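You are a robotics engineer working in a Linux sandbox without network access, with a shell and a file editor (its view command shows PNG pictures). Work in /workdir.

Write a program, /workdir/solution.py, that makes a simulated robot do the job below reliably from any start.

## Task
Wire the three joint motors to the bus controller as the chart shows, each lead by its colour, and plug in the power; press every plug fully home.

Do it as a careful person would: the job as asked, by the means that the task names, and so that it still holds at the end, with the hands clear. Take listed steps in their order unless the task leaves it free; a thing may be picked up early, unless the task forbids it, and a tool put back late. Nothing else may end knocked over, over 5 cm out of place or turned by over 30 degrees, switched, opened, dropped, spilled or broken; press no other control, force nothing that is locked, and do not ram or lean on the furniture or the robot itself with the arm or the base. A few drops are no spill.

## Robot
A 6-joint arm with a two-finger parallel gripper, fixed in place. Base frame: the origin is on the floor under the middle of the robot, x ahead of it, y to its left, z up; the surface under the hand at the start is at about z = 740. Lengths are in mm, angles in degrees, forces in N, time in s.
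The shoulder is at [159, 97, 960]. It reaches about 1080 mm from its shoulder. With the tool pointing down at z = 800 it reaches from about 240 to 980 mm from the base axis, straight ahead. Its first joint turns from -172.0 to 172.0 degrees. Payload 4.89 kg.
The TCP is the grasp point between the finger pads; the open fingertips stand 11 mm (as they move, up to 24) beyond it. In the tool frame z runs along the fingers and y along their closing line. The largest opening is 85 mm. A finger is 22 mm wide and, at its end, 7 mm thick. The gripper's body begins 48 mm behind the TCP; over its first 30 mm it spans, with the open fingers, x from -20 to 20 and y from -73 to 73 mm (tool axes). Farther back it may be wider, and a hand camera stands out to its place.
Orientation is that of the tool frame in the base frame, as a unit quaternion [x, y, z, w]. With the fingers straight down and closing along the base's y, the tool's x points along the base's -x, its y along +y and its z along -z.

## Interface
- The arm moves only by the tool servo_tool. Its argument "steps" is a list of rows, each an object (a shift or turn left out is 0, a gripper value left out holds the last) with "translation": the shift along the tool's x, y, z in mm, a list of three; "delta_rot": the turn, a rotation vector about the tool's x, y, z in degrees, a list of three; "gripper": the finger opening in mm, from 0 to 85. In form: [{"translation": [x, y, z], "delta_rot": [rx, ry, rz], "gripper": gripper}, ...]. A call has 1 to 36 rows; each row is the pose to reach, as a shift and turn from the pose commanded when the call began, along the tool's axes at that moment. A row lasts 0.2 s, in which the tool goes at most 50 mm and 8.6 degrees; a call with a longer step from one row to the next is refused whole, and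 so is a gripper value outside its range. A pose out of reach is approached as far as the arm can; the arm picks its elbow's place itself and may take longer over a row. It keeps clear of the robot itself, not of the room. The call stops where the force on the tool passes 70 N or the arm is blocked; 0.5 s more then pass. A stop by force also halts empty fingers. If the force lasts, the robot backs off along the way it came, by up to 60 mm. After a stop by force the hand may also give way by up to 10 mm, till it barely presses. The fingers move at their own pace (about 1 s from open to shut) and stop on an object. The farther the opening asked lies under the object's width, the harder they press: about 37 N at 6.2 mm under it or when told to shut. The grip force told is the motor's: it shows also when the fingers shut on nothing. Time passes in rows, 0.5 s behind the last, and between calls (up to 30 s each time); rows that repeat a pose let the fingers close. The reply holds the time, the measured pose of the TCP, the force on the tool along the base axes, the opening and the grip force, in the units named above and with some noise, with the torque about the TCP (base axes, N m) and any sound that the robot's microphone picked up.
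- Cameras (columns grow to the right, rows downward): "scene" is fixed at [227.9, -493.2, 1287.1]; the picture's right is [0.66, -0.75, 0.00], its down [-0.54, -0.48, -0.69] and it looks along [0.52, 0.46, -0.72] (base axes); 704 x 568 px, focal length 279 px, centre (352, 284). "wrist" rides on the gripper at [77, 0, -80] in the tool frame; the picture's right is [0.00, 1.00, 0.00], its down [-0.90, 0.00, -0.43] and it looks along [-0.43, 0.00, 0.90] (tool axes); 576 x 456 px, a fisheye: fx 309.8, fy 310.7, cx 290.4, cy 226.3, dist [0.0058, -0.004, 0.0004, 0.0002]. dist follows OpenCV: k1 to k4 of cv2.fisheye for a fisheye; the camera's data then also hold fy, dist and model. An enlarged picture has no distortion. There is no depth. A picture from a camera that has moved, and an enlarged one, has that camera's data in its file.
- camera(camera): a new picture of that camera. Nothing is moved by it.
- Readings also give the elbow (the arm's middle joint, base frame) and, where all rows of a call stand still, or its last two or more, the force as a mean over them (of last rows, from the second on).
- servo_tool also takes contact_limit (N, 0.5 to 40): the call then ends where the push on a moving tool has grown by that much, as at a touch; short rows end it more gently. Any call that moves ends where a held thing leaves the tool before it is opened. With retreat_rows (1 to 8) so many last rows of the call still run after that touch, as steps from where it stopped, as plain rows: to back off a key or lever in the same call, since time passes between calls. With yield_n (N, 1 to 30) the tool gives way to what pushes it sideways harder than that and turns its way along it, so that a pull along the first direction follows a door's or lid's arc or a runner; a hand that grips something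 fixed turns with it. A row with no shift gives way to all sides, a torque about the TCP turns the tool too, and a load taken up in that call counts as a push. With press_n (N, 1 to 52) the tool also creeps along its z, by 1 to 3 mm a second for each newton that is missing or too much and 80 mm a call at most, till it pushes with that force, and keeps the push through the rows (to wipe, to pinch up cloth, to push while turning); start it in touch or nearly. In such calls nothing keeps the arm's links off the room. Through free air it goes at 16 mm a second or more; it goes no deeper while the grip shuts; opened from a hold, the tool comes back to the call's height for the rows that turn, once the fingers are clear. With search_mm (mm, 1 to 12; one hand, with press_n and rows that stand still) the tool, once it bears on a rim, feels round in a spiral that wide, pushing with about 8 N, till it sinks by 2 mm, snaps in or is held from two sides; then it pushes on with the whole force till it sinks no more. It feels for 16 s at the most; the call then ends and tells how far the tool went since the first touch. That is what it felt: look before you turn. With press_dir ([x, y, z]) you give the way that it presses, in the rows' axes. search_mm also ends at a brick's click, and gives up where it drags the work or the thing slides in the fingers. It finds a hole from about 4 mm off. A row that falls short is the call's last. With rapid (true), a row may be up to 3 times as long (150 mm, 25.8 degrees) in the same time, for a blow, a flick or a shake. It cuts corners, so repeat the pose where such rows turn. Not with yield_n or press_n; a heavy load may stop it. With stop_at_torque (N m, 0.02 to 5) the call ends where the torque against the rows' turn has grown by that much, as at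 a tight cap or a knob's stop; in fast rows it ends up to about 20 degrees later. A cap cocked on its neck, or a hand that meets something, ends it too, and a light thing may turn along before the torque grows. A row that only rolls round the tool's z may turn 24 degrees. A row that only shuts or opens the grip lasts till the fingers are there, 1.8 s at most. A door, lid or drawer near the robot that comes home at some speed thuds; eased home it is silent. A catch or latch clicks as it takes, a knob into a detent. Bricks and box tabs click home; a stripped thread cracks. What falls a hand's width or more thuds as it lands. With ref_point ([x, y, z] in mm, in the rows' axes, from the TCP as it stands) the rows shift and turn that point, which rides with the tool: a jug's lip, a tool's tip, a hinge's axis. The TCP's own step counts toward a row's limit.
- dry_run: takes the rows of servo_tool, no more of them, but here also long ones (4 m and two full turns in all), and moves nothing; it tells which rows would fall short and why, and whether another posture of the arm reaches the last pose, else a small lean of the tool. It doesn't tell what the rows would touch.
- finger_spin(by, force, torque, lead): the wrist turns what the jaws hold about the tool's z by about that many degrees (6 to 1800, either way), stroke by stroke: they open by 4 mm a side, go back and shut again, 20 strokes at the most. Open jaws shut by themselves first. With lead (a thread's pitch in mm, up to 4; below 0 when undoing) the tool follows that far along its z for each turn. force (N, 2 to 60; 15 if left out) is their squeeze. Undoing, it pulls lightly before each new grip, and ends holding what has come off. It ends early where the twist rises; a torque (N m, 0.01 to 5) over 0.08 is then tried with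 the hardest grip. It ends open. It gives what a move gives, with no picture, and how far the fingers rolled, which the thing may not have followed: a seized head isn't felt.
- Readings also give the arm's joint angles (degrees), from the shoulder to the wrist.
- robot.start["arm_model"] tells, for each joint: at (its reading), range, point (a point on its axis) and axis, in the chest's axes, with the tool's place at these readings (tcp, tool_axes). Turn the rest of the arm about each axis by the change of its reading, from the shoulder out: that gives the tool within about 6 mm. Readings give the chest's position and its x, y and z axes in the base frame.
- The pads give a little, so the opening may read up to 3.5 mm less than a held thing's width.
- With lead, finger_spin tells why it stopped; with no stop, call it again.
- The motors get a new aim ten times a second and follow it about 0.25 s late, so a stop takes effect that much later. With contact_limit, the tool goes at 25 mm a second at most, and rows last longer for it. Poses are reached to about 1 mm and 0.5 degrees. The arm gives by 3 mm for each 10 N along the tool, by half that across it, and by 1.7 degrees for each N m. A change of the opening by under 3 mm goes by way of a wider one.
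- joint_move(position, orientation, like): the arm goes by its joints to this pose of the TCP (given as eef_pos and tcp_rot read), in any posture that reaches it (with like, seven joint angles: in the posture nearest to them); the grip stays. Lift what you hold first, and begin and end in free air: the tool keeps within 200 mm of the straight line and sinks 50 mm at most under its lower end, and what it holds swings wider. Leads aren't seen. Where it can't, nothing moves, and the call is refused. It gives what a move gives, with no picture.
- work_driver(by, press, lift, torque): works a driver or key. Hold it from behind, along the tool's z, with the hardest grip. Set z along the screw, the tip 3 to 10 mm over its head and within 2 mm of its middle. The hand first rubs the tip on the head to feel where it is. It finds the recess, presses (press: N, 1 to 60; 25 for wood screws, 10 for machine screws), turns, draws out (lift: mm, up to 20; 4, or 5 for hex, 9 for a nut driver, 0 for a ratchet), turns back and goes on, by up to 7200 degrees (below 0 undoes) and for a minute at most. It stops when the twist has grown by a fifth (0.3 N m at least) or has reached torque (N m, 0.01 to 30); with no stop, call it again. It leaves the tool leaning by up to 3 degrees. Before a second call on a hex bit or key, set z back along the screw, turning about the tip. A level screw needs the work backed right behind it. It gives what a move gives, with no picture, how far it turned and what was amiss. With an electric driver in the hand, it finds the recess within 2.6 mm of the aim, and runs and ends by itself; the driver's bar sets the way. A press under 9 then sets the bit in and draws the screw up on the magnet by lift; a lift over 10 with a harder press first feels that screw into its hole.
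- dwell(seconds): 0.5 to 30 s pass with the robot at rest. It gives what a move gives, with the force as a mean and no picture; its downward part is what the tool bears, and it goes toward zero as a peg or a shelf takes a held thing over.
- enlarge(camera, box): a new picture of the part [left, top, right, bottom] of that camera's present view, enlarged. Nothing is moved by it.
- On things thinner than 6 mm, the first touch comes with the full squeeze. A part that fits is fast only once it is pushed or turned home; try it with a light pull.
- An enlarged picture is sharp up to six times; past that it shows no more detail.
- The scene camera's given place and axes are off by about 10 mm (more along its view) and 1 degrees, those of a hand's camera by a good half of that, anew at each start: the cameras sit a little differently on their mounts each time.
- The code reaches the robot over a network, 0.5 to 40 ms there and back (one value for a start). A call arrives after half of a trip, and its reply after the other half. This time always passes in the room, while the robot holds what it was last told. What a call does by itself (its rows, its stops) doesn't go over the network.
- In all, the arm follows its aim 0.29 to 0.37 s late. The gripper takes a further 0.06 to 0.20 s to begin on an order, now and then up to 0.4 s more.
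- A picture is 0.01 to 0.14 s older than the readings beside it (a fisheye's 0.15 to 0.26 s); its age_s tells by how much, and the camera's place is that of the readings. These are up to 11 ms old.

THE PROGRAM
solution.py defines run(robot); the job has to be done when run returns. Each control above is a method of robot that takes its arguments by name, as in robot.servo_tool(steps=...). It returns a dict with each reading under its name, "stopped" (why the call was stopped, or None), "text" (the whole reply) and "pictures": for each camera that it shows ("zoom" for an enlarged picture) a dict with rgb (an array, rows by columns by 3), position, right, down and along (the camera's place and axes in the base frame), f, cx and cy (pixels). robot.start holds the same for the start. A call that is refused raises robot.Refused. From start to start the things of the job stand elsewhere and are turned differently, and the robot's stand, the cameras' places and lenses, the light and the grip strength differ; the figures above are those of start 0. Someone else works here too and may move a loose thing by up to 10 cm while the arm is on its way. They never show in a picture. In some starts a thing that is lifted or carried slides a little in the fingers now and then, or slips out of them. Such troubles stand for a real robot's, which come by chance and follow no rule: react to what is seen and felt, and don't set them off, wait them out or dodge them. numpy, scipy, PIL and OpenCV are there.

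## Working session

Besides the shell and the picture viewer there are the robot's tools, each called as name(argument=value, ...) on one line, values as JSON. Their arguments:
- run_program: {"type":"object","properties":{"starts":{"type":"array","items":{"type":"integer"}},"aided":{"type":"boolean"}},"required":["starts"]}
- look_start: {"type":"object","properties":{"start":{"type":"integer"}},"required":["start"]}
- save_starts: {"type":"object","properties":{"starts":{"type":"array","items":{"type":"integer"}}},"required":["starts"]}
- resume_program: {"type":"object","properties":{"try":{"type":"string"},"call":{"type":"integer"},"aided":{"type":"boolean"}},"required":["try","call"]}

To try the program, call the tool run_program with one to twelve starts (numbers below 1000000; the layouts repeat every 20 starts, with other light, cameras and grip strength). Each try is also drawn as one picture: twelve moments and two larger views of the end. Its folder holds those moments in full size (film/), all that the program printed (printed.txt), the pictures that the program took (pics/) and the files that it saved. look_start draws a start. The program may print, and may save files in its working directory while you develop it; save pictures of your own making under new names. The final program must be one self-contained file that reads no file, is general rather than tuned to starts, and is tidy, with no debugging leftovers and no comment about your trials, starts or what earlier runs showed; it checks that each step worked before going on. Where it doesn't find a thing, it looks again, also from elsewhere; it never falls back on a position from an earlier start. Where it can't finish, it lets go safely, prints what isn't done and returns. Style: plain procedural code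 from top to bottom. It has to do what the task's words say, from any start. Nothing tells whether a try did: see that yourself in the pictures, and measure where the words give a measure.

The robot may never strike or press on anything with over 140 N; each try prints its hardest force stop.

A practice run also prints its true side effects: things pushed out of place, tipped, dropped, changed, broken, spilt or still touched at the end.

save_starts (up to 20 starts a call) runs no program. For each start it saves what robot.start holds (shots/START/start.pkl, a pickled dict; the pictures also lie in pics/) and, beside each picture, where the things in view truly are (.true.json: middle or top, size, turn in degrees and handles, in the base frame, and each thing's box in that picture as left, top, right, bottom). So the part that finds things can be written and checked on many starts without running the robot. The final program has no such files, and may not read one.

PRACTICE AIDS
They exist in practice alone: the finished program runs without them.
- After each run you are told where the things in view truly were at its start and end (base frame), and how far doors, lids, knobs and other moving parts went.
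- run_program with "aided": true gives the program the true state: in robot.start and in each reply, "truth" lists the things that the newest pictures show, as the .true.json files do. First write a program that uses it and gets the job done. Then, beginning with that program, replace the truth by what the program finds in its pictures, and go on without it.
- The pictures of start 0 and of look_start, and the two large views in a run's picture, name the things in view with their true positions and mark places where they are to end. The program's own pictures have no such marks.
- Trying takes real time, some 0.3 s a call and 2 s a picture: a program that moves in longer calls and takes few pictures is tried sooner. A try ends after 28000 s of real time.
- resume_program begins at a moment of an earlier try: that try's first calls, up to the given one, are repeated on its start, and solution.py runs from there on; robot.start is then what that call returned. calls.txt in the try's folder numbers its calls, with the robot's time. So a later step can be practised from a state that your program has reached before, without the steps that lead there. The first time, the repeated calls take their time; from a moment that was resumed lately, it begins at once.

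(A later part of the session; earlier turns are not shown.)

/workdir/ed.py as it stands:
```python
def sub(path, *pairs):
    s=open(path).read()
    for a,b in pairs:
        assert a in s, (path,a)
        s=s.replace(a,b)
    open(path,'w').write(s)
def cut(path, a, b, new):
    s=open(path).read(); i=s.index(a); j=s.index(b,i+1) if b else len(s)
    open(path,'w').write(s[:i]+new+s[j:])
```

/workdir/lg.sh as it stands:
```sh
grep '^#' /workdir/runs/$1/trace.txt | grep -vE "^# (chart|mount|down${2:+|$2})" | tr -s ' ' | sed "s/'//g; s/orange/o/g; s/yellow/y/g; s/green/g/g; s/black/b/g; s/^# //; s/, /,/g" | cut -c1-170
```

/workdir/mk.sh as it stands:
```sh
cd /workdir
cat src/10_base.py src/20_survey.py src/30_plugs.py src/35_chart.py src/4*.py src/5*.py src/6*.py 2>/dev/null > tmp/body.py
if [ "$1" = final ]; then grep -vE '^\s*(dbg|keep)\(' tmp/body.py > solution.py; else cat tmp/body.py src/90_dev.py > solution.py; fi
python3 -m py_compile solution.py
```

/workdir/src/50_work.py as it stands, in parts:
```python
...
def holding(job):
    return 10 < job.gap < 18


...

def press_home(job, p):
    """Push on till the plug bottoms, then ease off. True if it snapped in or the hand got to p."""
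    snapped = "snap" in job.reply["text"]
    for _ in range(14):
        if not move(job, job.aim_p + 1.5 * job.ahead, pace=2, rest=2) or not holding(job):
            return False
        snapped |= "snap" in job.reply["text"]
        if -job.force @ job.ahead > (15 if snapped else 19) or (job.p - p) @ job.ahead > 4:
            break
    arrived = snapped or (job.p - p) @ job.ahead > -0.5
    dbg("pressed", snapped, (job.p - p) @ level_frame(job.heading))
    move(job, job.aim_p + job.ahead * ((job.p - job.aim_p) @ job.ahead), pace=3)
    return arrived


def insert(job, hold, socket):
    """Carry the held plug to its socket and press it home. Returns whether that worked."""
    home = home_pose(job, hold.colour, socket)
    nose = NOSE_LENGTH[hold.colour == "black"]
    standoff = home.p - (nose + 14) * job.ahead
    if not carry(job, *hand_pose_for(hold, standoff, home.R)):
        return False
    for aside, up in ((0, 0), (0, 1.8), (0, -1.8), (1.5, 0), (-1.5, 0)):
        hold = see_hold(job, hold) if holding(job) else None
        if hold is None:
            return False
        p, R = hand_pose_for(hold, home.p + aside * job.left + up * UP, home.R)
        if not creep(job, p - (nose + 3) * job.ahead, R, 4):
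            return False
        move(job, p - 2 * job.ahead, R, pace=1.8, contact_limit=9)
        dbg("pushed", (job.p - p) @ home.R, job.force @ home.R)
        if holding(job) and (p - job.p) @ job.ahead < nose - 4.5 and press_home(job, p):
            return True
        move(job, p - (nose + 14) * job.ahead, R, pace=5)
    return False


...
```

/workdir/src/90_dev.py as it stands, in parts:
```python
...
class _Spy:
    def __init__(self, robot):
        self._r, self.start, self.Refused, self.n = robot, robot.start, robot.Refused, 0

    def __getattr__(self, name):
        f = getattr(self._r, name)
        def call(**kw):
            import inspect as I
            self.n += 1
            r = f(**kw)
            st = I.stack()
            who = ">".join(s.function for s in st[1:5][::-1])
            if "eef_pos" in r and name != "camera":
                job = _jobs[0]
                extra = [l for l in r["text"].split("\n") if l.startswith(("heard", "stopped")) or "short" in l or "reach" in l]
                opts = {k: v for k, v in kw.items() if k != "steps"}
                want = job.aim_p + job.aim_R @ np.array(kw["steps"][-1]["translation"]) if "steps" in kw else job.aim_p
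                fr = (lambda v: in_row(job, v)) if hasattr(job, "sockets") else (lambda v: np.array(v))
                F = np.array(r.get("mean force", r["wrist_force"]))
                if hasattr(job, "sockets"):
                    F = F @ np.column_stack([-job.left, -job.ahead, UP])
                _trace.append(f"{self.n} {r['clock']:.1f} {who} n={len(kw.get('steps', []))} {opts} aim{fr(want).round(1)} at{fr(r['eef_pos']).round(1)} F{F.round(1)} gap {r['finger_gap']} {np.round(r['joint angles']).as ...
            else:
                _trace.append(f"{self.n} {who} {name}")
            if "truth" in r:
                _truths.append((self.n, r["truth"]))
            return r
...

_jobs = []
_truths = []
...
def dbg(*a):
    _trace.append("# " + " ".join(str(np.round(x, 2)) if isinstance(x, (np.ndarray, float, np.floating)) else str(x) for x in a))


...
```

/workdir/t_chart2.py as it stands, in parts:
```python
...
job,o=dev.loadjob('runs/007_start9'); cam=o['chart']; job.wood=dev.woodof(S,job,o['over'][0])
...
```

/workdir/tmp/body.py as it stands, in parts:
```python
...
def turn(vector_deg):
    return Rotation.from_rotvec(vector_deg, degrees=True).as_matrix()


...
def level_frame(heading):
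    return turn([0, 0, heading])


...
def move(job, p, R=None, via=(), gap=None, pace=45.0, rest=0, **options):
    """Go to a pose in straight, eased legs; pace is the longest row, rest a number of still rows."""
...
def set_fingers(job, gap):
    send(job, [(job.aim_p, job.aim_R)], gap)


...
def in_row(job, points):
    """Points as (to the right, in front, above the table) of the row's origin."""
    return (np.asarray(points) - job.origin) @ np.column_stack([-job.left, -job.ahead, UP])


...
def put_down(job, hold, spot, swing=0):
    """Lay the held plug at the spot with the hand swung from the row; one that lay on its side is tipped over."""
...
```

```bash
cd /workdir && cat > tmp/e.py <<'E'
from ed import *
cut('src/50_work.py','def press_home','def insert','''def press_home(job, p):
    """Push on till the plug bottoms, then ease off. True if it snapped in or the hand got to p."""
    snapped, push = "snap" in job.reply["text"], 0
    for _ in range(24):
        if not move(job, job.aim_p + (1.5 if push < 9 else 1.0) * job.ahead, pace=2, rest=2) or not holding(job):
            return False
        snapped |= "snap" in job.reply["text"]
        push, beyond = -job.force @ job.ahead, (job.p - p) @ job.ahead
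        if push > (15 if snapped or beyond < -7 else 19) or beyond > 4:
            break
    arrived = snapped or (job.p - p) @ job.ahead > -0.5
    dbg("pressed", snapped, (job.p - p) @ level_frame(job.heading))
    move(job, job.aim_p + job.ahead * ((job.p - job.aim_p) @ job.ahead), pace=3)
    return arrived


''')
sub('src/50_work.py',("< nose - 4.5 and press_home","< nose - 1 and press_home"))
sub('src/90_dev.py',("""            r = f(**kw)
            st = I.stack()
""","""            st = I.stack()
            names = [s.function for s in st]
            if FAULT and name == "servo_tool" and "carry" in names and len(kw["steps"]) > 4 and self.faults < FAULT_MAX and self.rng.random() < FAULT:
                self.faults += 1
                k = int(self.rng.integers(2, len(kw["steps"])))
                rows = [dict(r) for r in kw["steps"][:k]]
                rows[-1]["gripper"] = 24.0
                f(steps=rows + [rows[-1]] * 2)
                self._r.dwell(seconds=0.6)
                r = f(steps=[{"translation": [0, 0, 0], "gripper": 0.0}])
                r["stopped"] = "injected drop"
                dbg("INJECTED DROP at", in_row(_jobs[0], r["eef_pos"]), "gap", r["finger_gap"], "call", self.n)
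                self.n += 2
                return r
            r = f(**kw)
"""),
("robot.Refused, 0\n","robot.Refused, 0\n        self.faults, self.rng = 0, np.random.default_rng(int(robot.start['pictures']['wrist']['rgb'].sum()))\n"),
("_jobs = []","FAULT, FAULT_MAX = 0.16, 3\n_jobs = []"))
E
PYTHONPATH=. python3 tmp/e.py; sh mk.sh
```

```text
(no output)
```

run_program(starts=[7,8,11,12,13,15,17,18], aided=true)

```text
start 7: the program ran to its end; ended at 656 s after 445 calls; force stops 0; side effects: none; picture: runs/015_start7/film.png
truly, at the start (base frame, mm): orange lead middle [494.0, -314.0, 743.0]; orange plug middle [592.0, -305.0, 746.0], turned -112.0 degrees; orange plug middle [560.0, -387.0, 746.0], turned -112.0 degrees; yellow lead middle [348.0, -473.0, 743.0]; yellow plug middle [445.0, -459.0, 746.0], turned -108.0 degrees; yellow plug middle [418.0, -543.0, 746.0], turned -108.0 degrees; green lead middle [257.0, -605.0, 743.0]; green plug middle [354.0, -593.0, 746.0], turned -109.0 degrees; green plug middle [325.0, -676.0, 746.0], turned -109.0 degrees; power lead middle [625.0, -298.0, 755.0]; black plug middle [647.0, -362.0, 746.0], turned -138.0 degrees
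truly, at the end (base frame, mm): orange lead middle [489.0, -458.0, 773.0]; orange plug middle [606.0, -451.0, 782.0], turned -135.0 degrees; orange plug middle [482.0, -576.0, 782.0], turned -135.0 degrees; yellow lead middle [445.0, -494.0, 767.0]; yellow plug middle [552.0, -505.0, 782.0], turned -135.0 degrees; yellow plug middle [456.0, -601.0, 782.0], turned -135.0 degrees; green lead middle [412.0, -532.0, 771.0]; green plug middle [527.0, -531.0, 782.0], turned -135.0 degrees; green plug middle [411.0, -646.0, 782.0], turned -135.0 degrees; power lead middle [607.0, -337.0, 765.0]; black plug middle [634.0, -420.0, 782.0], turned -135.0 degrees; wiring chart middle [706.0, -767.0, 873.0], turned -147.0 degrees
Done: every plug is home.

start 8: the program ran to its end; ended at 645 s after 422 calls; force stops 0; side effects: none; picture: runs/015_start8/film.png
truly, at the start (base frame, mm): orange lead middle [526.0, -359.0, 743.0]; orange plug middle [622.0, -378.0, 746.0], turned -127.0 degrees; orange plug middle [569.0, -448.0, 746.0], turned -127.0 degrees; yellow lead middle [443.0, -467.0, 743.0]; yellow plug middle [540.0, -484.0, 746.0], turned -126.0 degrees; yellow plug middle [488.0, -555.0, 746.0], turned -126.0 degrees; green lead middle [301.0, -496.0, 742.0]; green plug middle [399.0, -508.0, 746.0], turned -123.0 degrees; green plug middle [351.0, -582.0, 746.0], turned -123.0 degrees; power lead middle [694.0, -289.0, 749.0]; black plug middle [697.0, -352.0, 746.0], turned -141.0 degrees
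truly, at the end (base frame, mm): orange lead middle [559.0, -458.0, 772.0]; orange plug middle [677.0, -451.0, 782.0], turned -135.0 degrees; orange plug middle [552.0, -576.0, 782.0], turned -135.0 degrees; yellow lead middle [516.0, -494.0, 768.0]; yellow plug middle [623.0, -505.0, 782.0], turned -135.0 degrees; yellow plug middle [527.0, -601.0, 782.0], turned -135.0 degrees; green lead middle [483.0, -532.0, 774.0]; green plug middle [597.0, -531.0, 782.0], turned -135.0 degrees; green plug middle [481.0, -646.0, 782.0], turned -135.0 degrees; power lead middle [679.0, -337.0, 760.0]; black plug middle [705.0, -420.0, 782.0], turned -135.0 degrees; wiring chart middle [833.0, -719.0, 873.0], turned -129.0 degrees
Done: every plug is home.

start 11: the program ran to its end; ended at 632 s after 394 calls; force stops 0; side effects: none; picture: runs/015_start11/film.png
truly, at the start (base frame, mm): orange lead middle [494.0, -233.0, 743.0]; orange plug middle [583.0, -274.0, 746.0], turned -141.0 degrees; orange plug middle [515.0, -329.0, 746.0], turned -141.0 degrees; yellow lead middle [287.0, -405.0, 743.0]; yellow plug middle [386.0, -409.0, 746.0], turned -119.0 degrees; yellow plug middle [343.0, -486.0, 746.0], turned -119.0 degrees; green lead middle [191.0, -507.0, 743.0]; green plug middle [288.0, -525.0, 746.0], turned -127.0 degrees; green plug middle [235.0, -595.0, 746.0], turned -127.0 degrees; power lead middle [571.0, -282.0, 754.0]; black plug middle [572.0, -370.0, 746.0], turned -138.0 degrees
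truly, at the end (base frame, mm): orange lead middle [453.0, -423.0, 772.0]; orange plug middle [570.0, -416.0, 782.0], turned -135.0 degrees; orange plug middle [446.0, -541.0, 782.0], turned -135.0 degrees; yellow lead middle [410.0, -459.0, 767.0]; yellow plug middle [517.0, -470.0, 782.0], turned -135.0 degrees; yellow plug middle [421.0, -566.0, 782.0], turned -135.0 degrees; green lead middle [377.0, -497.0, 770.0]; green plug middle [491.0, -495.0, 782.0], turned -135.0 degrees; green plug middle [376.0, -611.0, 782.0], turned -135.0 degrees; power lead middle [578.0, -295.0, 762.0]; black plug middle [599.0, -385.0, 782.0], turned -135.0 degrees
Done: every plug is home.

start 12: the program ran to its end; ended at 666 s after 449 calls; force stops 0; side effects: none; picture: runs/015_start12/film.png
truly, at the start (base frame, mm): orange lead middle [558.0, -387.0, 743.0]; orange plug middle [623.0, -461.0, 746.0], turned -165.0 degrees; orange plug middle [538.0, -483.0, 746.0], turned -165.0 degrees; yellow lead middle [409.0, -503.0, 743.0]; yellow plug middle [506.0, -520.0, 746.0], turned -127.0 degrees; yellow plug middle [453.0, -591.0, 746.0], turned -127.0 degrees; green lead middle [285.0, -540.0, 743.0]; green plug middle [378.0, -572.0, 746.0], turned -135.0 degrees; green plug middle [316.0, -634.0, 746.0], turned -135.0 degrees; power lead middle [646.0, -329.0, 749.0]; black plug middle [635.0, -391.0, 746.0], turned -135.0 degrees
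truly, at the end (base frame, mm): orange lead middle [524.0, -494.0, 772.0]; orange plug middle [641.0, -487.0, 782.0], turned -135.0 degrees; orange plug middle [517.0, -611.0, 782.0], turned -135.0 degrees; yellow lead middle [480.0, -530.0, 768.0]; yellow plug middle [587.0, -540.0, 782.0], turned -135.0 degrees; yellow plug middle [491.0, -637.0, 782.0], turned -135.0 degrees; green lead middle [447.0, -567.0, 774.0]; green plug middle [562.0, -566.0, 782.0], turned -135.0 degrees; green plug middle [446.0, -682.0, 782.0], turned -135.0 degrees; power lead middle [646.0, -370.0, 761.0]; black plug middle [670.0, -456.0, 782.0], turned -135.0 degrees
Done: every plug is home.

start 13: the program ran to its end; ended at 681 s after 440 calls; force stops 0; side effects: none; picture: runs/015_start13/film.png
truly, at the start (base frame, mm): orange lead middle [459.0, -211.0, 743.0]; orange plug middle [549.0, -250.0, 746.0], turned -140.0 degrees; orange plug middle [481.0, -307.0, 746.0], turned -140.0 degrees; yellow lead middle [402.0, -332.0, 743.0]; yellow plug middle [487.0, -381.0, 746.0], turned -146.0 degrees; yellow plug middle [414.0, -430.0, 746.0], turned -146.0 degrees; green lead middle [215.0, -341.0, 742.0]; green plug middle [311.0, -361.0, 746.0], turned -128.0 degrees; green plug middle [257.0, -430.0, 746.0], turned -128.0 degrees; power lead middle [603.0, -176.0, 749.0]; black plug middle [602.0, -255.0, 746.0], turned -137.0 degrees
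truly, at the end (base frame, mm): orange lead middle [489.0, -317.0, 771.0]; orange plug middle [606.0, -310.0, 782.0], turned -135.0 degrees; orange plug middle [481.0, -435.0, 782.0], turned -135.0 degrees; yellow lead middle [445.0, -353.0, 767.0]; yellow plug middle [552.0, -364.0, 782.0], turned -135.0 degrees; yellow plug middle [456.0, -460.0, 782.0], turned -135.0 degrees; green lead middle [412.0, -391.0, 773.0]; green plug middle [526.0, -389.0, 782.0], turned -135.0 degrees; green plug middle [410.0, -505.0, 782.0], turned -135.0 degrees; power lead middle [609.0, -194.0, 760.0]; black plug middle [634.0, -279.0, 782.0], turned -135.0 degrees
Done: every plug is home.

start 15: the program ran to its end; ended at 571 s after 392 calls; force stops 0; side effects: none; picture: runs/015_start15/film.png
truly, at the start (base frame, mm): orange lead middle [515.0, -356.0, 743.0]; orange plug middle [612.0, -365.0, 746.0], turned -122.0 degrees; orange plug middle [566.0, -439.0, 746.0], turned -122.0 degrees; yellow lead middle [443.0, -442.0, 743.0]; yellow plug middle [531.0, -485.0, 746.0], turned -143.0 degrees; yellow plug middle [461.0, -538.0, 746.0], turned -143.0 degrees; green lead middle [371.0, -574.0, 743.0]; green plug middle [467.0, -598.0, 746.0], turned -131.0 degrees; green plug middle [409.0, -665.0, 746.0], turned -131.0 degrees; power lead middle [676.0, -294.0, 749.0]; black plug middle [660.0, -352.0, 746.0], turned -132.0 degrees
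truly, at the end (base frame, mm): orange lead middle [559.0, -458.0, 771.0]; orange plug middle [676.0, -451.0, 782.0], turned -135.0 degrees; orange plug middle [552.0, -576.0, 782.0], turned -135.0 degrees; yellow lead middle [516.0, -494.0, 768.0]; yellow plug middle [623.0, -505.0, 782.0], turned -135.0 degrees; yellow plug middle [527.0, -601.0, 782.0], turned -135.0 degrees; green lead middle [482.0, -531.0, 773.0]; green plug middle [597.0, -531.0, 782.0], turned -135.0 degrees; green plug middle [481.0, -646.0, 782.0], turned -135.0 degrees; power lead middle [681.0, -334.0, 762.0]; black plug middle [705.0, -420.0, 782.0], turned -135.0 degrees
Done: every plug is home.

start 17: the program ran to its end; ended at 709 s after 462 calls; force stops 0; side effects: none; picture: runs/015_start17/film.png
truly, at the start (base frame, mm): orange lead middle [538.0, -265.0, 743.0]; orange plug middle [621.0, -317.0, 746.0], turned -149.0 degrees; orange plug middle [546.0, -363.0, 746.0], turned -148.0 degrees; yellow lead middle [403.0, -364.0, 743.0]; yellow plug middle [499.0, -382.0, 746.0], turned -127.0 degrees; yellow plug middle [446.0, -452.0, 746.0], turned -127.0 degrees; green lead middle [385.0, -463.0, 743.0]; green plug middle [456.0, -535.0, 746.0], turned -165.0 degrees; green plug middle [371.0, -557.0, 746.0], turned -165.0 degrees; power lead middle [681.0, -243.0, 749.0]; black plug middle [694.0, -313.0, 746.0], turned -128.0 degrees
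truly, at the end (base frame, mm): orange lead middle [560.0, -387.0, 770.0]; orange plug middle [676.0, -381.0, 782.0], turned -135.0 degrees; orange plug middle [552.0, -505.0, 782.0], turned -135.0 degrees; yellow lead middle [515.0, -425.0, 767.0]; yellow plug middle [623.0, -434.0, 782.0], turned -135.0 degrees; yellow plug middle [527.0, -530.0, 782.0], turned -135.0 degrees; green lead middle [480.0, -464.0, 772.0]; green plug middle [597.0, -460.0, 782.0], turned -135.0 degrees; green plug middle [482.0, -576.0, 782.0], turned -135.0 degrees; power lead middle [680.0, -265.0, 760.0]; black plug middle [705.0, -350.0, 782.0], turned -135.0 degrees; wiring chart middle [757.0, -704.0, 873.0], turned -132.0 degrees
Done: every plug is home.

start 18: the program ran to its end; ended at 705 s after 459 calls; force stops 0; side effects: none; picture: runs/015_start18/film.png
truly, at the start (base frame, mm): orange lead middle [606.0, -374.0, 743.0]; orange plug middle [671.0, -447.0, 746.0], turned -165.0 degrees; orange plug middle [586.0, -470.0, 746.0], turned -165.0 degrees; yellow lead middle [476.0, -457.0, 743.0]; yellow plug middle [548.0, -523.0, 746.0], turned -159.0 degrees; yellow plug middle [466.0, -554.0, 746.0], turned -159.0 degrees; green lead middle [370.0, -672.0, 743.0]; green plug middle [468.0, -683.0, 746.0], turned -123.0 degrees; green plug middle [420.0, -757.0, 746.0], turned -123.0 degrees; power lead middle [718.0, -331.0, 749.0]; black plug middle [708.0, -397.0, 746.0], turned -141.0 degrees
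truly, at the end (base frame, mm): orange lead middle [594.0, -494.0, 771.0]; orange plug middle [712.0, -487.0, 782.0], turned -135.0 degrees; orange plug middle [587.0, -611.0, 782.0], turned -135.0 degrees; yellow lead middle [551.0, -530.0, 767.0]; yellow plug middle [658.0, -541.0, 782.0], turned -135.0 degrees; yellow plug middle [562.0, -637.0, 782.0], turned -135.0 degrees; green lead middle [518.0, -567.0, 773.0]; green plug middle [632.0, -566.0, 782.0], turned -135.0 degrees; green plug middle [516.0, -682.0, 782.0], turned -135.0 degrees; power lead middle [715.0, -373.0, 761.0]; black plug middle [740.0, -456.0, 782.0], turned -135.0 degrees
Done: every plug is home.
```

```bash
cd /workdir; for s in 7 8 11 12 13 15 17 18; do echo == $s; sh lg.sh 015_start$s 'over|socket|pressed|under|steps|pushed|hold' | grep -A1 -E '^(INJ|do .*aside|missed|tow|put|peak)' | grep -v '^--' | cut -c1-100; done
```

```text
== 7
INJECTED DROP at [140.47 120.58 75.39] gap 0.0 call 83
seen y [136.32 104.8 6.35] head 39.01 up [-0.01 0.02 1. ] 0.99 cost 0.0 23 [-2. -0. -3.85]
INJECTED DROP at [163.75 53.63 83.89] gap 0.1 call 148
seen g [166.23 43.08 6.63] head 15.87 up [-0.03 -0.01 1. ] 0.89 cost 8.0 23 [-2. -0. -3.93]
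INJECTED DROP at [338.12 65.99 55.39] gap 0.0 call 181
seen g [166.14 42.78 7.07] head 16.02 up [-0.03 0.02 1. ] 0.88 cost 0.0 23 [-2. -0. -3.94]
peak MB 307 cpu s 46
== 8
do y 2 aside
put at [150. 58. 6.5] -0.0
seen o [109.29 76.34 6.51] head -23.91 up [ 0.01 -0.03 1. ] 0.95 cost 0.0 23 [-2. -0. -4.01]
INJECTED DROP at [147.57 54.89 74. ] gap 0.0 call 168
seen y [153.46 44.15 6.62] head 4.42 up [-0.01 0.01 1. ] 0.98 cost 10.35 23 [-11. -0. -3.85]
INJECTED DROP at [-64.85 68.4 54.7 ] gap 0.0 call 334
seen b [-68.96 67.81 6.26] head -2.6 up [-0.01 0.03 1. ] 0.69 cost 0.0 23 [-2. -0. -3.76]
peak MB 356 cpu s 50
== 11
INJECTED DROP at [319.52 117.03 55.47] gap 0.0 call 147
seen g [310.42 108.18 6.78] head -62.98 up [0. 0.01 1. ] 0.93 cost 0.0 23 [-2. 0. -4.]
do b 0 aside
put at [-44. 56. 6.5] -0.0
seen o [ 11.44 103.97 6.42] head 65.66 up [-0. 0.01 1. ] 0.91 cost 0.0 23 [-2. 0. -3.92]
peak MB 373 cpu s 46
== 12
INJECTED DROP at [13.89 46.46 74.86] gap 0.0 call 43
seen o [12.18 44.92 6.61] head -30.57 up [0. 0. 1.] 0.92 cost 0.0 23 [-2. -0. -4.]
INJECTED DROP at [228.22 74.81 55.16] gap 0.1 call 104
seen y [228.14 74.44 6.69] head 8.66 up [0. 0.01 1. ] 0.96 cost 0.0 23 [-2. 0. -4.]
do y 2 aside
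put at [138. 66. 6.5] -0.0
seen o [92.54 89.12 6.54] head -16.6 up [ 0. -0.04 1. ] 0.88 cost 0.0 23 [-2. 0. -4.01]
INJECTED DROP at [104.12 86.34 83.36] gap 0.0 call 189
seen o [106.85 66.21 6.4 ] head -19.41 up [0.01 0.01 1. ] 0.93 cost 2.35 23 [-11. -0. -3.9]
peak MB 318 cpu s 52
== 13
INJECTED DROP at [19.41 98.02 66.07] gap 0.1 call 77
seen o [19.18 96.69 6.36] head -6.03 up [-0. 0.01 1. ] 0.94 cost 0.0 23 [-2. -0. -3.86]
INJECTED DROP at [155.41 51.5 55.77] gap 0.0 call 179
seen y [158.16 40.95 6.4 ] head -0.25 up [-0.01 -0.02 1. ] 1.0 cost 17.94 23 [-8. -0. -3.9]
INJECTED DROP at [158.1 48.81 54.87] gap 0.0 call 206
seen y [160.71 38.06 6.72] head -1.85 up [-0.01 -0.01 1. ] 1.0 cost 10.85 23 [-11. -0. -0.94]
peak MB 327 cpu s 51
== 15
do y 2 aside
put at [150. 58. 6.5] -0.0
seen o [110.58 73.76 6.89] head -17.89 up [-0. -0.03 1. ] 0.97 cost 0.0 23 [-2. -0. -3.99]
peak MB 395 cpu s 47
== 17
INJECTED DROP at [21.21 45.8 84. ] gap 0.0 call 44
seen o [17.07 62.93 6.83] head -26.31 up [ 0.01 -0.01 1. ] 0.91 cost 0.0 23 [-2. -0. -4.02]
do y 2 aside
put at [154. 150. 6.5] -0.0
INJECTED DROP at [153.31 151.44 45.6 ] gap 0.1 call 141
seen o [100.36 113.62 6.61] head -34.3 up [0. 0. 1.] 0.85 cost 0.0 23 [-2. 0. -4.]
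do o 4 aside
put at [ 96. 142. 6.5] 0.0
seen o [100.81 135.74 6.97] head -38.13 up [0.01 0.05 1. ] 0.85 cost 0.0 23 [-2. -0. -4.02]
do o 4 aside
put at [ 96. 142. 6.5] 0.0
INJECTED DROP at [ 99.09 136.92 81.4 ] gap 0.0 call 183
seen y [142.86 115.82 7.16] head 33.41 up [-0.01 -0.09 1. ] 0.96 cost 0.0 23 [-2. -0. -3.99]
do y 2 aside
put at [132. 68. 6.5] -0.0
seen o [ 95.54 108.1 6.7 ] head -25.99 up [0.01 0.08 1. ] 0.88 cost 0.0 23 [-2. -0. -4.01]
peak MB 304 cpu s 71
== 18
INJECTED DROP at [237.17 79.06 83.49] gap 0.0 call 80
seen y [236.17 79.24 6.52] head -0.09 up [-0.01 -0.06 1. ] 0.83 cost 0.0 23 [-2. -0. -3.98]
do y 2 aside
put at [138. 66. 6.5] -0.0
seen o [ 97.94 113.81 6.9 ] head -33.19 up [-0. -0.03 1. ] 0.94 cost 0.0 23 [-2. -0. -4.]
INJECTED DROP at [309.57 77.51 36.89] gap 0.0 call 273
seen g [310.47 75.73 6.37] head -50.85 up [-0. -0. 1.] 0.95 cost 0.0 23 [-2. -0. -3.87]
INJECTED DROP at [309.22 77.58 79.79] gap 0.0 call 301
seen g [291.84 64.59 6.66] head -42.21 up [-0. 0.03 1. ] 0.94 cost 0.0 23 [-2. 0. -4.]
peak MB 365 cpu s 61
```

```bash
cd /workdir && sed -i 's/^FAULT, FAULT_MAX = .*/FAULT, FAULT_MAX = 0, 3/' src/90_dev.py && cat > src/95_faults.py <<'E'


# ======== injected faults (practice only)
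MODES = dict(drop=0.2, half=0.2, slide=0.25, side=0.12)
_f = SimpleNamespace(n=0, rng=None)


def _chance(job, mode):
    if _f.rng is None:
        _f.rng = np.random.default_rng(int(job.robot.start['pictures']['wrist']['rgb'].sum()) + 1)
    if _f.n < 5 and _f.rng.random() < MODES[mode]:
        _f.n += 1
        dbg("INJECTED", mode, "call", job.robot.n)
        return True


_see_hold, _press_home, _take_plug, _insert = see_hold, press_home, take_plug, insert


def see_hold(job, hold):
    if _chance(job, "drop"):
        set_fingers(job, 23)
        job.robot.dwell(seconds=0.6)
        set_fingers(job, 0)
    return _see_hold(job, hold)


def press_home(job, p):
    import inspect as I
    if I.stack()[1].function == "insert" and _chance(job, "half"):
        move(job, job.aim_p - _f.rng.uniform(0, 5) * job.ahead, pace=3)
        return True
    return _press_home(job, p)


def take_plug(job, plug, grip):
    import inspect as I
    if I.stack()[1].function == "do_step" and _chance(job, "slide"):
        shift = level_frame(grip.heading) @ [_f.rng.uniform(-6, 6), 0, _f.rng.uniform(0, 5)]
        grip.tips = grip.tips + shift
        pitch = _f.rng.uniform(-10, 10)
        dbg("slid by", shift @ level_frame(grip.heading), pitch)
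        hold = _take_plug(job, plug, grip)
        if hold is not None:
            hold.p = hold.p + shift @ job.R
            hold.R = hold.R @ turn([0, pitch, 0])
        return hold
    return _take_plug(job, plug, grip)


def insert(job, hold, socket):
    if _chance(job, "side"):
        spot = job.p + job.R @ hold.p
        hold.R = hold.R @ turn([90, 0, 0])
        put_down(job, hold, spot)
        return False
    return _insert(job, hold, socket)
E
cat > mk.sh <<'E'
cd /workdir
cat src/10_base.py src/20_survey.py src/30_plugs.py src/35_chart.py src/4*.py src/5*.py src/6*.py 2>/dev/null > tmp/body.py
if [ "$1" = final ]; then grep -vE '^\s*(dbg|keep)\(' tmp/body.py > solution.py
elif [ "$1" = faults ]; then cat tmp/body.py src/90_dev.py src/95_faults.py > solution.py
else cat tmp/body.py src/90_dev.py > solution.py; fi
python3 -m py_compile solution.py
E
sh mk.sh faults; grep -n "def inspect\|inspect(" solution.py | head
```

```text
727:def inspect(job, guess):
1157:    seen, found = inspect(job, guess)
```

run_program(starts=[19,2,6,7,12,15], aided=true)

```text
start 19: the program ran to its end; ended at 630 s after 431 calls; force stops 0; side effects: none; picture: runs/016_start19/film.png
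truly, at the start (base frame, mm): orange lead middle [512.0, -337.0, 743.0]; orange plug middle [605.0, -369.0, 746.0], turned -135.0 degrees; orange plug middle [543.0, -431.0, 746.0], turned -135.0 degrees; yellow lead middle [441.0, -416.0, 743.0]; yellow plug middle [519.0, -476.0, 746.0], turned -154.0 degrees; yellow plug middle [440.0, -515.0, 746.0], turned -154.0 degrees; green lead middle [327.0, -530.0, 743.0]; green plug middle [412.0, -578.0, 746.0], turned -146.0 degrees; green plug middle [339.0, -628.0, 746.0], turned -146.0 degrees; power lead middle [649.0, -271.0, 749.0]; black plug middle [666.0, -335.0, 746.0], turned -129.0 degrees
truly, at the end (base frame, mm): orange lead middle [523.0, -423.0, 772.0]; orange plug middle [641.0, -416.0, 782.0], turned -134.0 degrees; orange plug middle [517.0, -540.0, 782.0], turned -135.0 degrees; yellow lead middle [481.0, -459.0, 768.0]; yellow plug middle [587.0, -470.0, 782.0], turned -135.0 degrees; yellow plug middle [492.0, -566.0, 782.0], turned -135.0 degrees; green lead middle [447.0, -496.0, 773.0]; green plug middle [562.0, -495.0, 782.0], turned -135.0 degrees; green plug middle [446.0, -611.0, 782.0], turned -135.0 degrees; power lead middle [644.0, -302.0, 760.0]; black plug middle [670.0, -385.0, 782.0], turned -135.0 degrees; wiring chart middle [769.0, -730.0, 873.0], turned -144.0 degrees
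Done: every plug is home.

start 2: the program ran to its end; ended at 728 s after 497 calls; force stops 0; side effects: none; picture: runs/016_start2/film.png
truly, at the start (base frame, mm): orange lead middle [517.0, -287.0, 743.0]; orange plug middle [596.0, -345.0, 746.0], turned -153.0 degrees; orange plug middle [518.0, -385.0, 746.0], turned -153.0 degrees; yellow lead middle [406.0, -382.0, 743.0]; yellow plug middle [483.0, -442.0, 746.0], turned -155.0 degrees; yellow plug middle [404.0, -480.0, 746.0], turned -155.0 degrees; green lead middle [298.0, -598.0, 743.0]; green plug middle [395.0, -609.0, 746.0], turned -123.0 degrees; green plug middle [347.0, -683.0, 746.0], turned -123.0 degrees; power lead middle [652.0, -271.0, 749.0]; black plug middle [666.0, -342.0, 746.0], turned -141.0 degrees
truly, at the end (base frame, mm): orange lead middle [524.0, -422.0, 773.0]; orange plug middle [641.0, -416.0, 782.0], turned -134.0 degrees; orange plug middle [517.0, -540.0, 782.0], turned -136.0 degrees; yellow lead middle [480.0, -459.0, 769.0]; yellow plug middle [587.0, -470.0, 782.0], turned -135.0 degrees; yellow plug middle [491.0, -566.0, 782.0], turned -135.0 degrees; green lead middle [448.0, -496.0, 775.0]; green plug middle [562.0, -495.0, 782.0], turned -135.0 degrees; green plug middle [446.0, -611.0, 782.0], turned -135.0 degrees; power lead middle [643.0, -304.0, 760.0]; black plug middle [670.0, -385.0, 782.0], turned -135.0 degrees; wiring chart middle [748.0, -652.0, 873.0], turned -140.0 degrees
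Done: every plug is home.

start 6: the program ran to its end; ended at 668 s after 426 calls; force stops 0; side effects: none; picture: runs/016_start6/film.png
truly, at the start (base frame, mm): orange lead middle [484.0, -268.0, 743.0]; orange plug middle [573.0, -310.0, 746.0], turned -142.0 degrees; orange plug middle [504.0, -364.0, 746.0], turned -142.0 degrees; yellow lead middle [358.0, -344.0, 743.0]; yellow plug middle [443.0, -394.0, 746.0], turned -147.0 degrees; yellow plug middle [369.0, -442.0, 746.0], turned -147.0 degrees; green lead middle [285.0, -524.0, 743.0]; green plug middle [383.0, -531.0, 746.0], turned -120.0 degrees; green plug middle [338.0, -607.0, 746.0], turned -120.0 degrees; power lead middle [615.0, -242.0, 749.0]; black plug middle [634.0, -314.0, 746.0], turned -135.0 degrees
truly, at the end (base frame, mm): orange lead middle [488.0, -388.0, 771.0]; orange plug middle [606.0, -381.0, 782.0], turned -135.0 degrees; orange plug middle [481.0, -505.0, 782.0], turned -135.0 degrees; yellow lead middle [445.0, -424.0, 767.0]; yellow plug middle [552.0, -435.0, 782.0], turned -135.0 degrees; yellow plug middle [456.0, -531.0, 782.0], turned -135.0 degrees; green lead middle [412.0, -461.0, 773.0]; green plug middle [526.0, -460.0, 782.0], turned -135.0 degrees; green plug middle [410.0, -576.0, 782.0], turned -135.0 degrees; power lead middle [608.0, -267.0, 760.0]; black plug middle [634.0, -350.0, 782.0], turned -135.0 degrees; wiring chart middle [664.0, -707.0, 873.0], turned -140.0 degrees
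Done: every plug is home.

start 7: the program ran to its end; ended at 671 s after 447 calls; force stops 0; side effects: none; picture: runs/016_start7/film.png
truly, at the start (base frame, mm): orange lead middle [494.0, -314.0, 743.0]; orange plug middle [592.0, -305.0, 746.0], turned -112.0 degrees; orange plug middle [560.0, -387.0, 746.0], turned -112.0 degrees; yellow lead middle [348.0, -473.0, 743.0]; yellow plug middle [445.0, -459.0, 746.0], turned -108.0 degrees; yellow plug middle [418.0, -543.0, 746.0], turned -108.0 degrees; green lead middle [257.0, -605.0, 743.0]; green plug middle [354.0, -593.0, 746.0], turned -109.0 degrees; green plug middle [325.0, -676.0, 746.0], turned -109.0 degrees; power lead middle [625.0, -298.0, 755.0]; black plug middle [647.0, -362.0, 746.0], turned -138.0 degrees
truly, at the end (base frame, mm): orange lead middle [488.0, -458.0, 774.0]; orange plug middle [606.0, -451.0, 782.0], turned -135.0 degrees; orange plug middle [482.0, -576.0, 782.0], turned -135.0 degrees; yellow lead middle [445.0, -494.0, 768.0]; yellow plug middle [552.0, -505.0, 782.0], turned -135.0 degrees; yellow plug middle [456.0, -601.0, 782.0], turned -135.0 degrees; green lead middle [412.0, -532.0, 771.0]; green plug middle [526.0, -531.0, 782.0], turned -135.0 degrees; green plug middle [411.0, -646.0, 782.0], turned -135.0 degrees; power lead middle [607.0, -337.0, 765.0]; black plug middle [634.0, -420.0, 782.0], turned -135.0 degrees; wiring chart middle [706.0, -767.0, 873.0], turned -147.0 degrees
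Done: every plug is home.

start 12: the program ran to its end; ended at 718 s after 484 calls; force stops 0; side effects: none; picture: runs/016_start12/film.png
truly, at the start (base frame, mm): orange lead middle [558.0, -387.0, 743.0]; orange plug middle [623.0, -461.0, 746.0], turned -165.0 degrees; orange plug middle [538.0, -483.0, 746.0], turned -165.0 degrees; yellow lead middle [409.0, -503.0, 743.0]; yellow plug middle [506.0, -520.0, 746.0], turned -127.0 degrees; yellow plug middle [453.0, -591.0, 746.0], turned -127.0 degrees; green lead middle [285.0, -540.0, 743.0]; green plug middle [378.0, -572.0, 746.0], turned -135.0 degrees; green plug middle [316.0, -634.0, 746.0], turned -135.0 degrees; power lead middle [646.0, -329.0, 749.0]; black plug middle [635.0, -391.0, 746.0], turned -135.0 degrees
truly, at the end (base frame, mm): orange lead middle [524.0, -494.0, 770.0]; orange plug middle [641.0, -487.0, 782.0], turned -134.0 degrees; orange plug middle [517.0, -611.0, 782.0], turned -135.0 degrees; yellow lead middle [481.0, -530.0, 766.0]; yellow plug middle [587.0, -541.0, 782.0], turned -135.0 degrees; yellow plug middle [491.0, -637.0, 782.0], turned -135.0 degrees; green lead middle [450.0, -566.0, 767.0]; green plug middle [562.0, -566.0, 782.0], turned -135.0 degrees; green plug middle [446.0, -682.0, 782.0], turned -135.0 degrees; power lead middle [645.0, -370.0, 761.0]; black plug middle [670.0, -456.0, 782.0], turned -135.0 degrees
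Done: every plug is home.

start 15: the program ran to its end; ended at 636 s after 439 calls; force stops 0; side effects: none; picture: runs/016_start15/film.png
truly, at the start (base frame, mm): orange lead middle [515.0, -356.0, 743.0]; orange plug middle [612.0, -365.0, 746.0], turned -122.0 degrees; orange plug middle [566.0, -439.0, 746.0], turned -122.0 degrees; yellow lead middle [443.0, -442.0, 743.0]; yellow plug middle [531.0, -485.0, 746.0], turned -143.0 degrees; yellow plug middle [461.0, -538.0, 746.0], turned -143.0 degrees; green lead middle [371.0, -574.0, 743.0]; green plug middle [467.0, -598.0, 746.0], turned -131.0 degrees; green plug middle [409.0, -665.0, 746.0], turned -131.0 degrees; power lead middle [676.0, -294.0, 749.0]; black plug middle [660.0, -352.0, 746.0], turned -132.0 degrees
truly, at the end (base frame, mm): orange lead middle [559.0, -458.0, 770.0]; orange plug middle [676.0, -451.0, 782.0], turned -135.0 degrees; orange plug middle [552.0, -575.0, 782.0], turned -137.0 degrees; yellow lead middle [516.0, -494.0, 767.0]; yellow plug middle [623.0, -505.0, 782.0], turned -135.0 degrees; yellow plug middle [527.0, -601.0, 782.0], turned -135.0 degrees; green lead middle [482.0, -532.0, 773.0]; green plug middle [597.0, -531.0, 782.0], turned -135.0 degrees; green plug middle [481.0, -646.0, 782.0], turned -135.0 degrees; power lead middle [681.0, -334.0, 761.0]; black plug middle [705.0, -420.0, 782.0], turned -135.0 degrees
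Done: every plug is home.
```

```bash
cd /workdir; for s in 19 2 6 7 12 15; do echo == $s; sh lg.sh 016_start$s 'over|under|steps' | grep -A3 -E '^(INJ|missed|tow)' | grep -vE '^(--|pushed)' | cut -c1-90; done
```

```text
== 19
INJECTED drop call 45
hold [-0.15 0.6 -0.01] [-0. -0.04 -0.11] 0.18
seen o [21.73 48.85 6.61] head -12.33 up [-0. -0.04 1. ] 0.9 cost 0.0 23 [-2. 0. -3.99]
do o 1 
INJECTED slide call 67
slid by [ 0.48 -0. 3.01] -3.3
hold [ 0.17 0.01 -4.55] [ 0.01 1.95 -0.07] 1.0
INJECTED half call 151
seen y [152.74 55.39 6.95] head -2.1 up [-0. 0.02 1. ] 0.93 cost 8.0 23 [-2. 0. -4.]
do y 2 
hold [ 0.37 0.21 -0.54] [ 0. -0.74 -0.18] 1.0
INJECTED half call 179
seen g [297.59 60.52 6.18] head -10.84 up [-0.01 -0.04 1. ] 0.93 cost 0.0 23 [-2. -0. -3.6
do g 3 
hold [ 0.31 0. -0.5 ] [-0.03 -1. 0.28] 1.0
INJECTED half call 207
seen g [309.08 91.25 6.59] head -53.52 up [ 0.01 -0.01 1. ] 0.94 cost 0.0 23 [-2. -0. -4.0
do g 6 
hold [ 0.04 -0.08 -0.62] [ 0.03 -0.37 -0.22] 1.0
== 2
INJECTED slide call 36
slid by [-1.93 0. 2.89] -4.56
hold [ 2.27 0.89 -4.04] [-0. 2.35 -0.2 ] 1.0
tow [157.77 119.26 0.7 ] 12.11
tow to [124. 66. 6.5]
seen o [126.72 26.67 9.72] head -17.44 up [-0.23 -0.01 0.97] 0.97 cost 0.45 23 [-4.86 -0. 
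do o 4 
hold [ 2.75 0.37 -2.1 ] [-0.01 -3.01 0.22] 1.0
INJECTED half call 205
seen g [331.95 50.74 6.07] head 12.17 up [ 0.01 -0.05 1. ] 0.65 cost 0.0 23 [-2. -0. -3.57
do g 3 
INJECTED slide call 218
slid by [5.63 0. 4.12] -2.61
hold [-3.54 -0.05 -7.73] [-0.01 -0.67 -0.11] 0.82
INJECTED slide call 259
slid by [0.22 0. 4.14] -9.31
INJECTED drop call 268
hold [0. 0. 0.] [0. 0. 0.] 0.0
seen g [269.4 35.31 6.19] head -24.84 up [ 0.01 -0.01 1. ] 0.82 cost 192.55 23 [-11. -1.5 
do g 6 
tow [255.74 64.61 0.7 ] 20.85
tow to [278. 56. 6.5]
seen g [286.45 55.38 6.25] head -31.53 up [-0. 0.01 1. ] 0.91 cost 0.0 23 [-2. -0. -3.75]
do g 6 
hold [ 0.69 -0.27 -0.6 ] [-0. -3.7 0.06] 1.0
== 6
INJECTED slide call 36
slid by [-4.03 -0. 1.32] -8.62
INJECTED side call 42
put at [-6.86 90.57 7.59] 0
seen o [-11.75 87.2 6.33] head -3.13 up [0. 0. 1.] 0.94 cost 0.0 23 [-2. -0. -3.83]
do o 1 
INJECTED slide call 64
slid by [-2.73 0. 2.17] 6.74
INJECTED drop call 73
hold [-0.11 0.44 -0.04] [-0. -0.12 -0.08] 0.07
seen o [18.75 54.57 6.38] head -25.44 up [ 0. -0.01 1. ] 0.98 cost 0.0 23 [-2. -0. -3.88]
do o 1 
INJECTED slide call 130
slid by [ 3.23 -0. 3.37] -6.25
hold [-2.52 -0.32 -4.48] [ 0.03 5.03 -0.26] 0.99
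== 7
INJECTED slide call 36
slid by [-4.18 0. 2.05] -4.06
hold [ 4.11 0.53 -3.12] [-0.01 2.8 0.29] 0.87
INJECTED side call 110
put at [299.84 91.72 6.52] 0
seen g [284.98 90.42 6.23] head 11.98 up [-0.01 -0. 1. ] 0.9 cost 0.0 23 [-2. -0. -3.73]
do g 3 
INJECTED drop call 141
hold [ 4.41 -1.57 0.11] [0. 0.28 0.24] 0.5
seen g [138.9 34.07 6.38] head 7.42 up [-0.01 0.01 1. ] 0.91 cost 8.35 23 [-11. -0. -3.88]
INJECTED drop call 184
hold [0. 0. 0.] [0. 0. 0.] 0.0
seen g [286.36 27.68 6.45] head -7.35 up [-0. -0. 1.] 0.9 cost 4.0 23 [-2. -0. -3.95]
do g 6 
INJECTED slide call 240
slid by [1.17 0. 1.86] 5.9
hold [ 0.5 0.44 -3.29] [ 0.02 -7.67 -0.2 ] 1.0
== 12
INJECTED drop call 172
hold [0. 0. 0.] [0. 0. 0.] 0.0
seen y [120.02 27.25 6.86] head 15.22 up [-0.01 0.03 1. ] 0.98 cost 0.45 23 [-5. -0. -3.96
do y 2 
INJECTED half call 209
seen g [267.4 139.3 6.25] head 0.23 up [-0. -0.02 1. ] 0.85 cost 0.0 23 [-2. -0. -3.75]
do g 3 
hold [ 0.36 0.04 -0.75] [-0.03 -1.13 0. ] 1.0
INJECTED slide call 256
slid by [-1.51 0. 1.1 ] -8.99
INJECTED side call 262
put at [315.83 125.11 7.51] 0
seen g [303.29 108.78 9.53] head -41.06 up [-0.07 0.36 0.93] 0.89 cost 0.0 23 [-2. -0. -3.
do g 6 
INJECTED drop call 293
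hold [0. 0. 0.] [0. 0. 0.] 0.0
seen g [273.98 38.72 9.55] head -7.32 up [-0.05 0.41 0.91] 0.86 cost 3.3 23 [-7.99 -1.5 -0
do g 6 
== 15
INJECTED slide call 71
slid by [5.31 0. 0.74] 4.68
hold [-3.27 -0.08 -2.89] [ 0.02 -6.52 -0.07] 0.98
INJECTED slide call 127
slid by [-5.02 -0. 1.29] 7.56
hold [ 3.09 -0.59 1.85] [-0. -1.07 0.17] 1.0
INJECTED slide call 164
slid by [5.25 0. 1.68] 0.31
hold [-3.72 0.14 -3.45] [-0.01 -1.7 0.05] 0.98
INJECTED half call 179
seen g [273.35 58.44 6.33] head 4.29 up [-0.01 0. 1. ] 0.89 cost 0.0 23 [-2. -0. -3.83]
do g 3 
hold [ 0.34 -0.09 -0.68] [-0.01 -1.37 -0.06] 1.0
INJECTED side call 349
put at [-37.8 93.64 5.75] 0
seen b [-39.64 95.29 6.08] head 0.28 up [-0. 0.02 1. ] 0.7 cost 0.0 23 [-2. 0. -3.58]
do b 0 
```

```bash
cd /workdir && for s in 15 2; do echo == $s; sh lg.sh 016_start$s 'over|under|steps|seen|hold|pushed' | grep -E '^(socket|pressed|do )' | tail -32| cut -c1-70; done
```

```text
== 15
do y 5 
pressed True [ 1.14 0.18 -0.31]
do o 1 
pressed False [ 0.26 0.27 -1.03]
do y 2 aside
do o 4 
pressed True [-3.55 -0.12 0.18]
do y 2 
do g 3 
pressed True [ 0.71 -0.14 -0.32]
do g 6 
pressed True [ 0.92 -0.19 -0.32]
socket 1 [-1.32 -0.9 0.73] [-1.2 0.89 1.99] 0.96
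pressed True [ 0.76 -0.15 0.65]
socket 1 [ 0.04 -0.35 -0.04] [0.71 0.17 0.22] 0.79
socket 2 [-5.89 -0.33 0.86] [0.62 1.71 0.23] 0.94
pressed True [1.16 0.26 0.53]
socket 2 [0.19 0.21 0.32] [-0.21 0.06 0.17] 0.93
socket 3 [ 0.28 -0.09 -0.1 ] [-0.34 0.32 -0.08] 0.96
socket 4 [-0.17 0.69 -0.69] [-1.07 -0.99 -1.99] 0.96
socket 5 [-0.06 -0.03 -0.45] [-0.41 -0.35 -0.1 ] 0.94
socket 6 [ 0.08 -0.18 -0.09] [0.63 1.52 0.08] 0.96
do b 0 
do b 0 
pressed True [ 0.86 0.45 -0.49]
socket 0 [ 0.68 0.05 -0.52] [0.57 0.42 0.13] 0.68
socket 1 [ 0.12 -0.17 0.02] [-0.9 -0.14 0.12] 0.8
socket 2 [0.03 0.08 0.05] [-0.47 0.19 0.14] 0.89
socket 3 [ 0.32 -0.05 -0.2 ] [0.4 0.16 0.07] 0.94
socket 4 [-0.19 0.71 -0.26] [ 0.8 -1.13 -2.05] 0.93
socket 5 [ 0.03 0.08 -0.38] [-0.26 -0.43 -0.09] 0.96
socket 6 [ 0.29 -0.12 0.1 ] [0.37 0.95 0.18] 0.96
== 2
do y 5 
pressed True [ 0.59 0.08 -0.2 ]
do o 4 aside
do y 2 
do o 4 
pressed True [ 3.44 0.06 -1.08]
do y 2 
do g 3 
pressed False [ 0.99 0.47 -2.23]
do g 6 
do g 6 
do g 6 
pressed True [ 0.8 -0.05 -0.19]
socket 1 [ 0.27 -0.43 0.02] [-2.12 0.18 0.53] 0.96
socket 2 [-4.54 0.1 0.24] [0.22 1.03 0.21] 0.98
pressed True [ 0.98 -0.16 -0.22]
socket 2 [ 0.42 -0.02 -0.31] [-0.2 -0.4 0.06] 0.95
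socket 3 [-1.9 -0.11 0.3 ] [-1.21 1.01 0.54] 0.93
pressed True [ 0.87 0.35 -0.16]
socket 3 [ 0.5 0.31 -0.18] [-1.02 -0.32 -0.26] 0.92
socket 4 [0.19 0.36 0.52] [ 0.61 1.4 -1.13] 0.99
socket 5 [0.49 0.05 0.02] [-1.17 -0.11 -0.15] 0.98
socket 6 [ 0.23 0.05 -0.27] [-1.48 -0.15 -0.1 ] 0.87
do b 0 
pressed True [ 0.44 -0.03 0.01]
socket 0 [ 0.49 -0.01 -0.23] [-0.98 1.04 0.16] 0.91
socket 1 [ 0.13 -0.39 -0.13] [-1.03 0.3 0.56] 0.95
socket 2 [ 0.36 -0.17 -0.31] [ 1.06 -0.47 0.08] 0.95
socket 3 [ 0.57 0.32 -0.11] [-1.68 0.33 -0.28] 0.98
socket 4 [ 0.36 0.24 -0.2 ] [-1.3 1.08 -1.08] 0.99
socket 5 [0.35 0.12 0.01] [-1.32 0.22 -0.1 ] 0.99
socket 6 [ 0.18 0.08 -0.37] [-0.04 -0.29 0.01] 0.97
```

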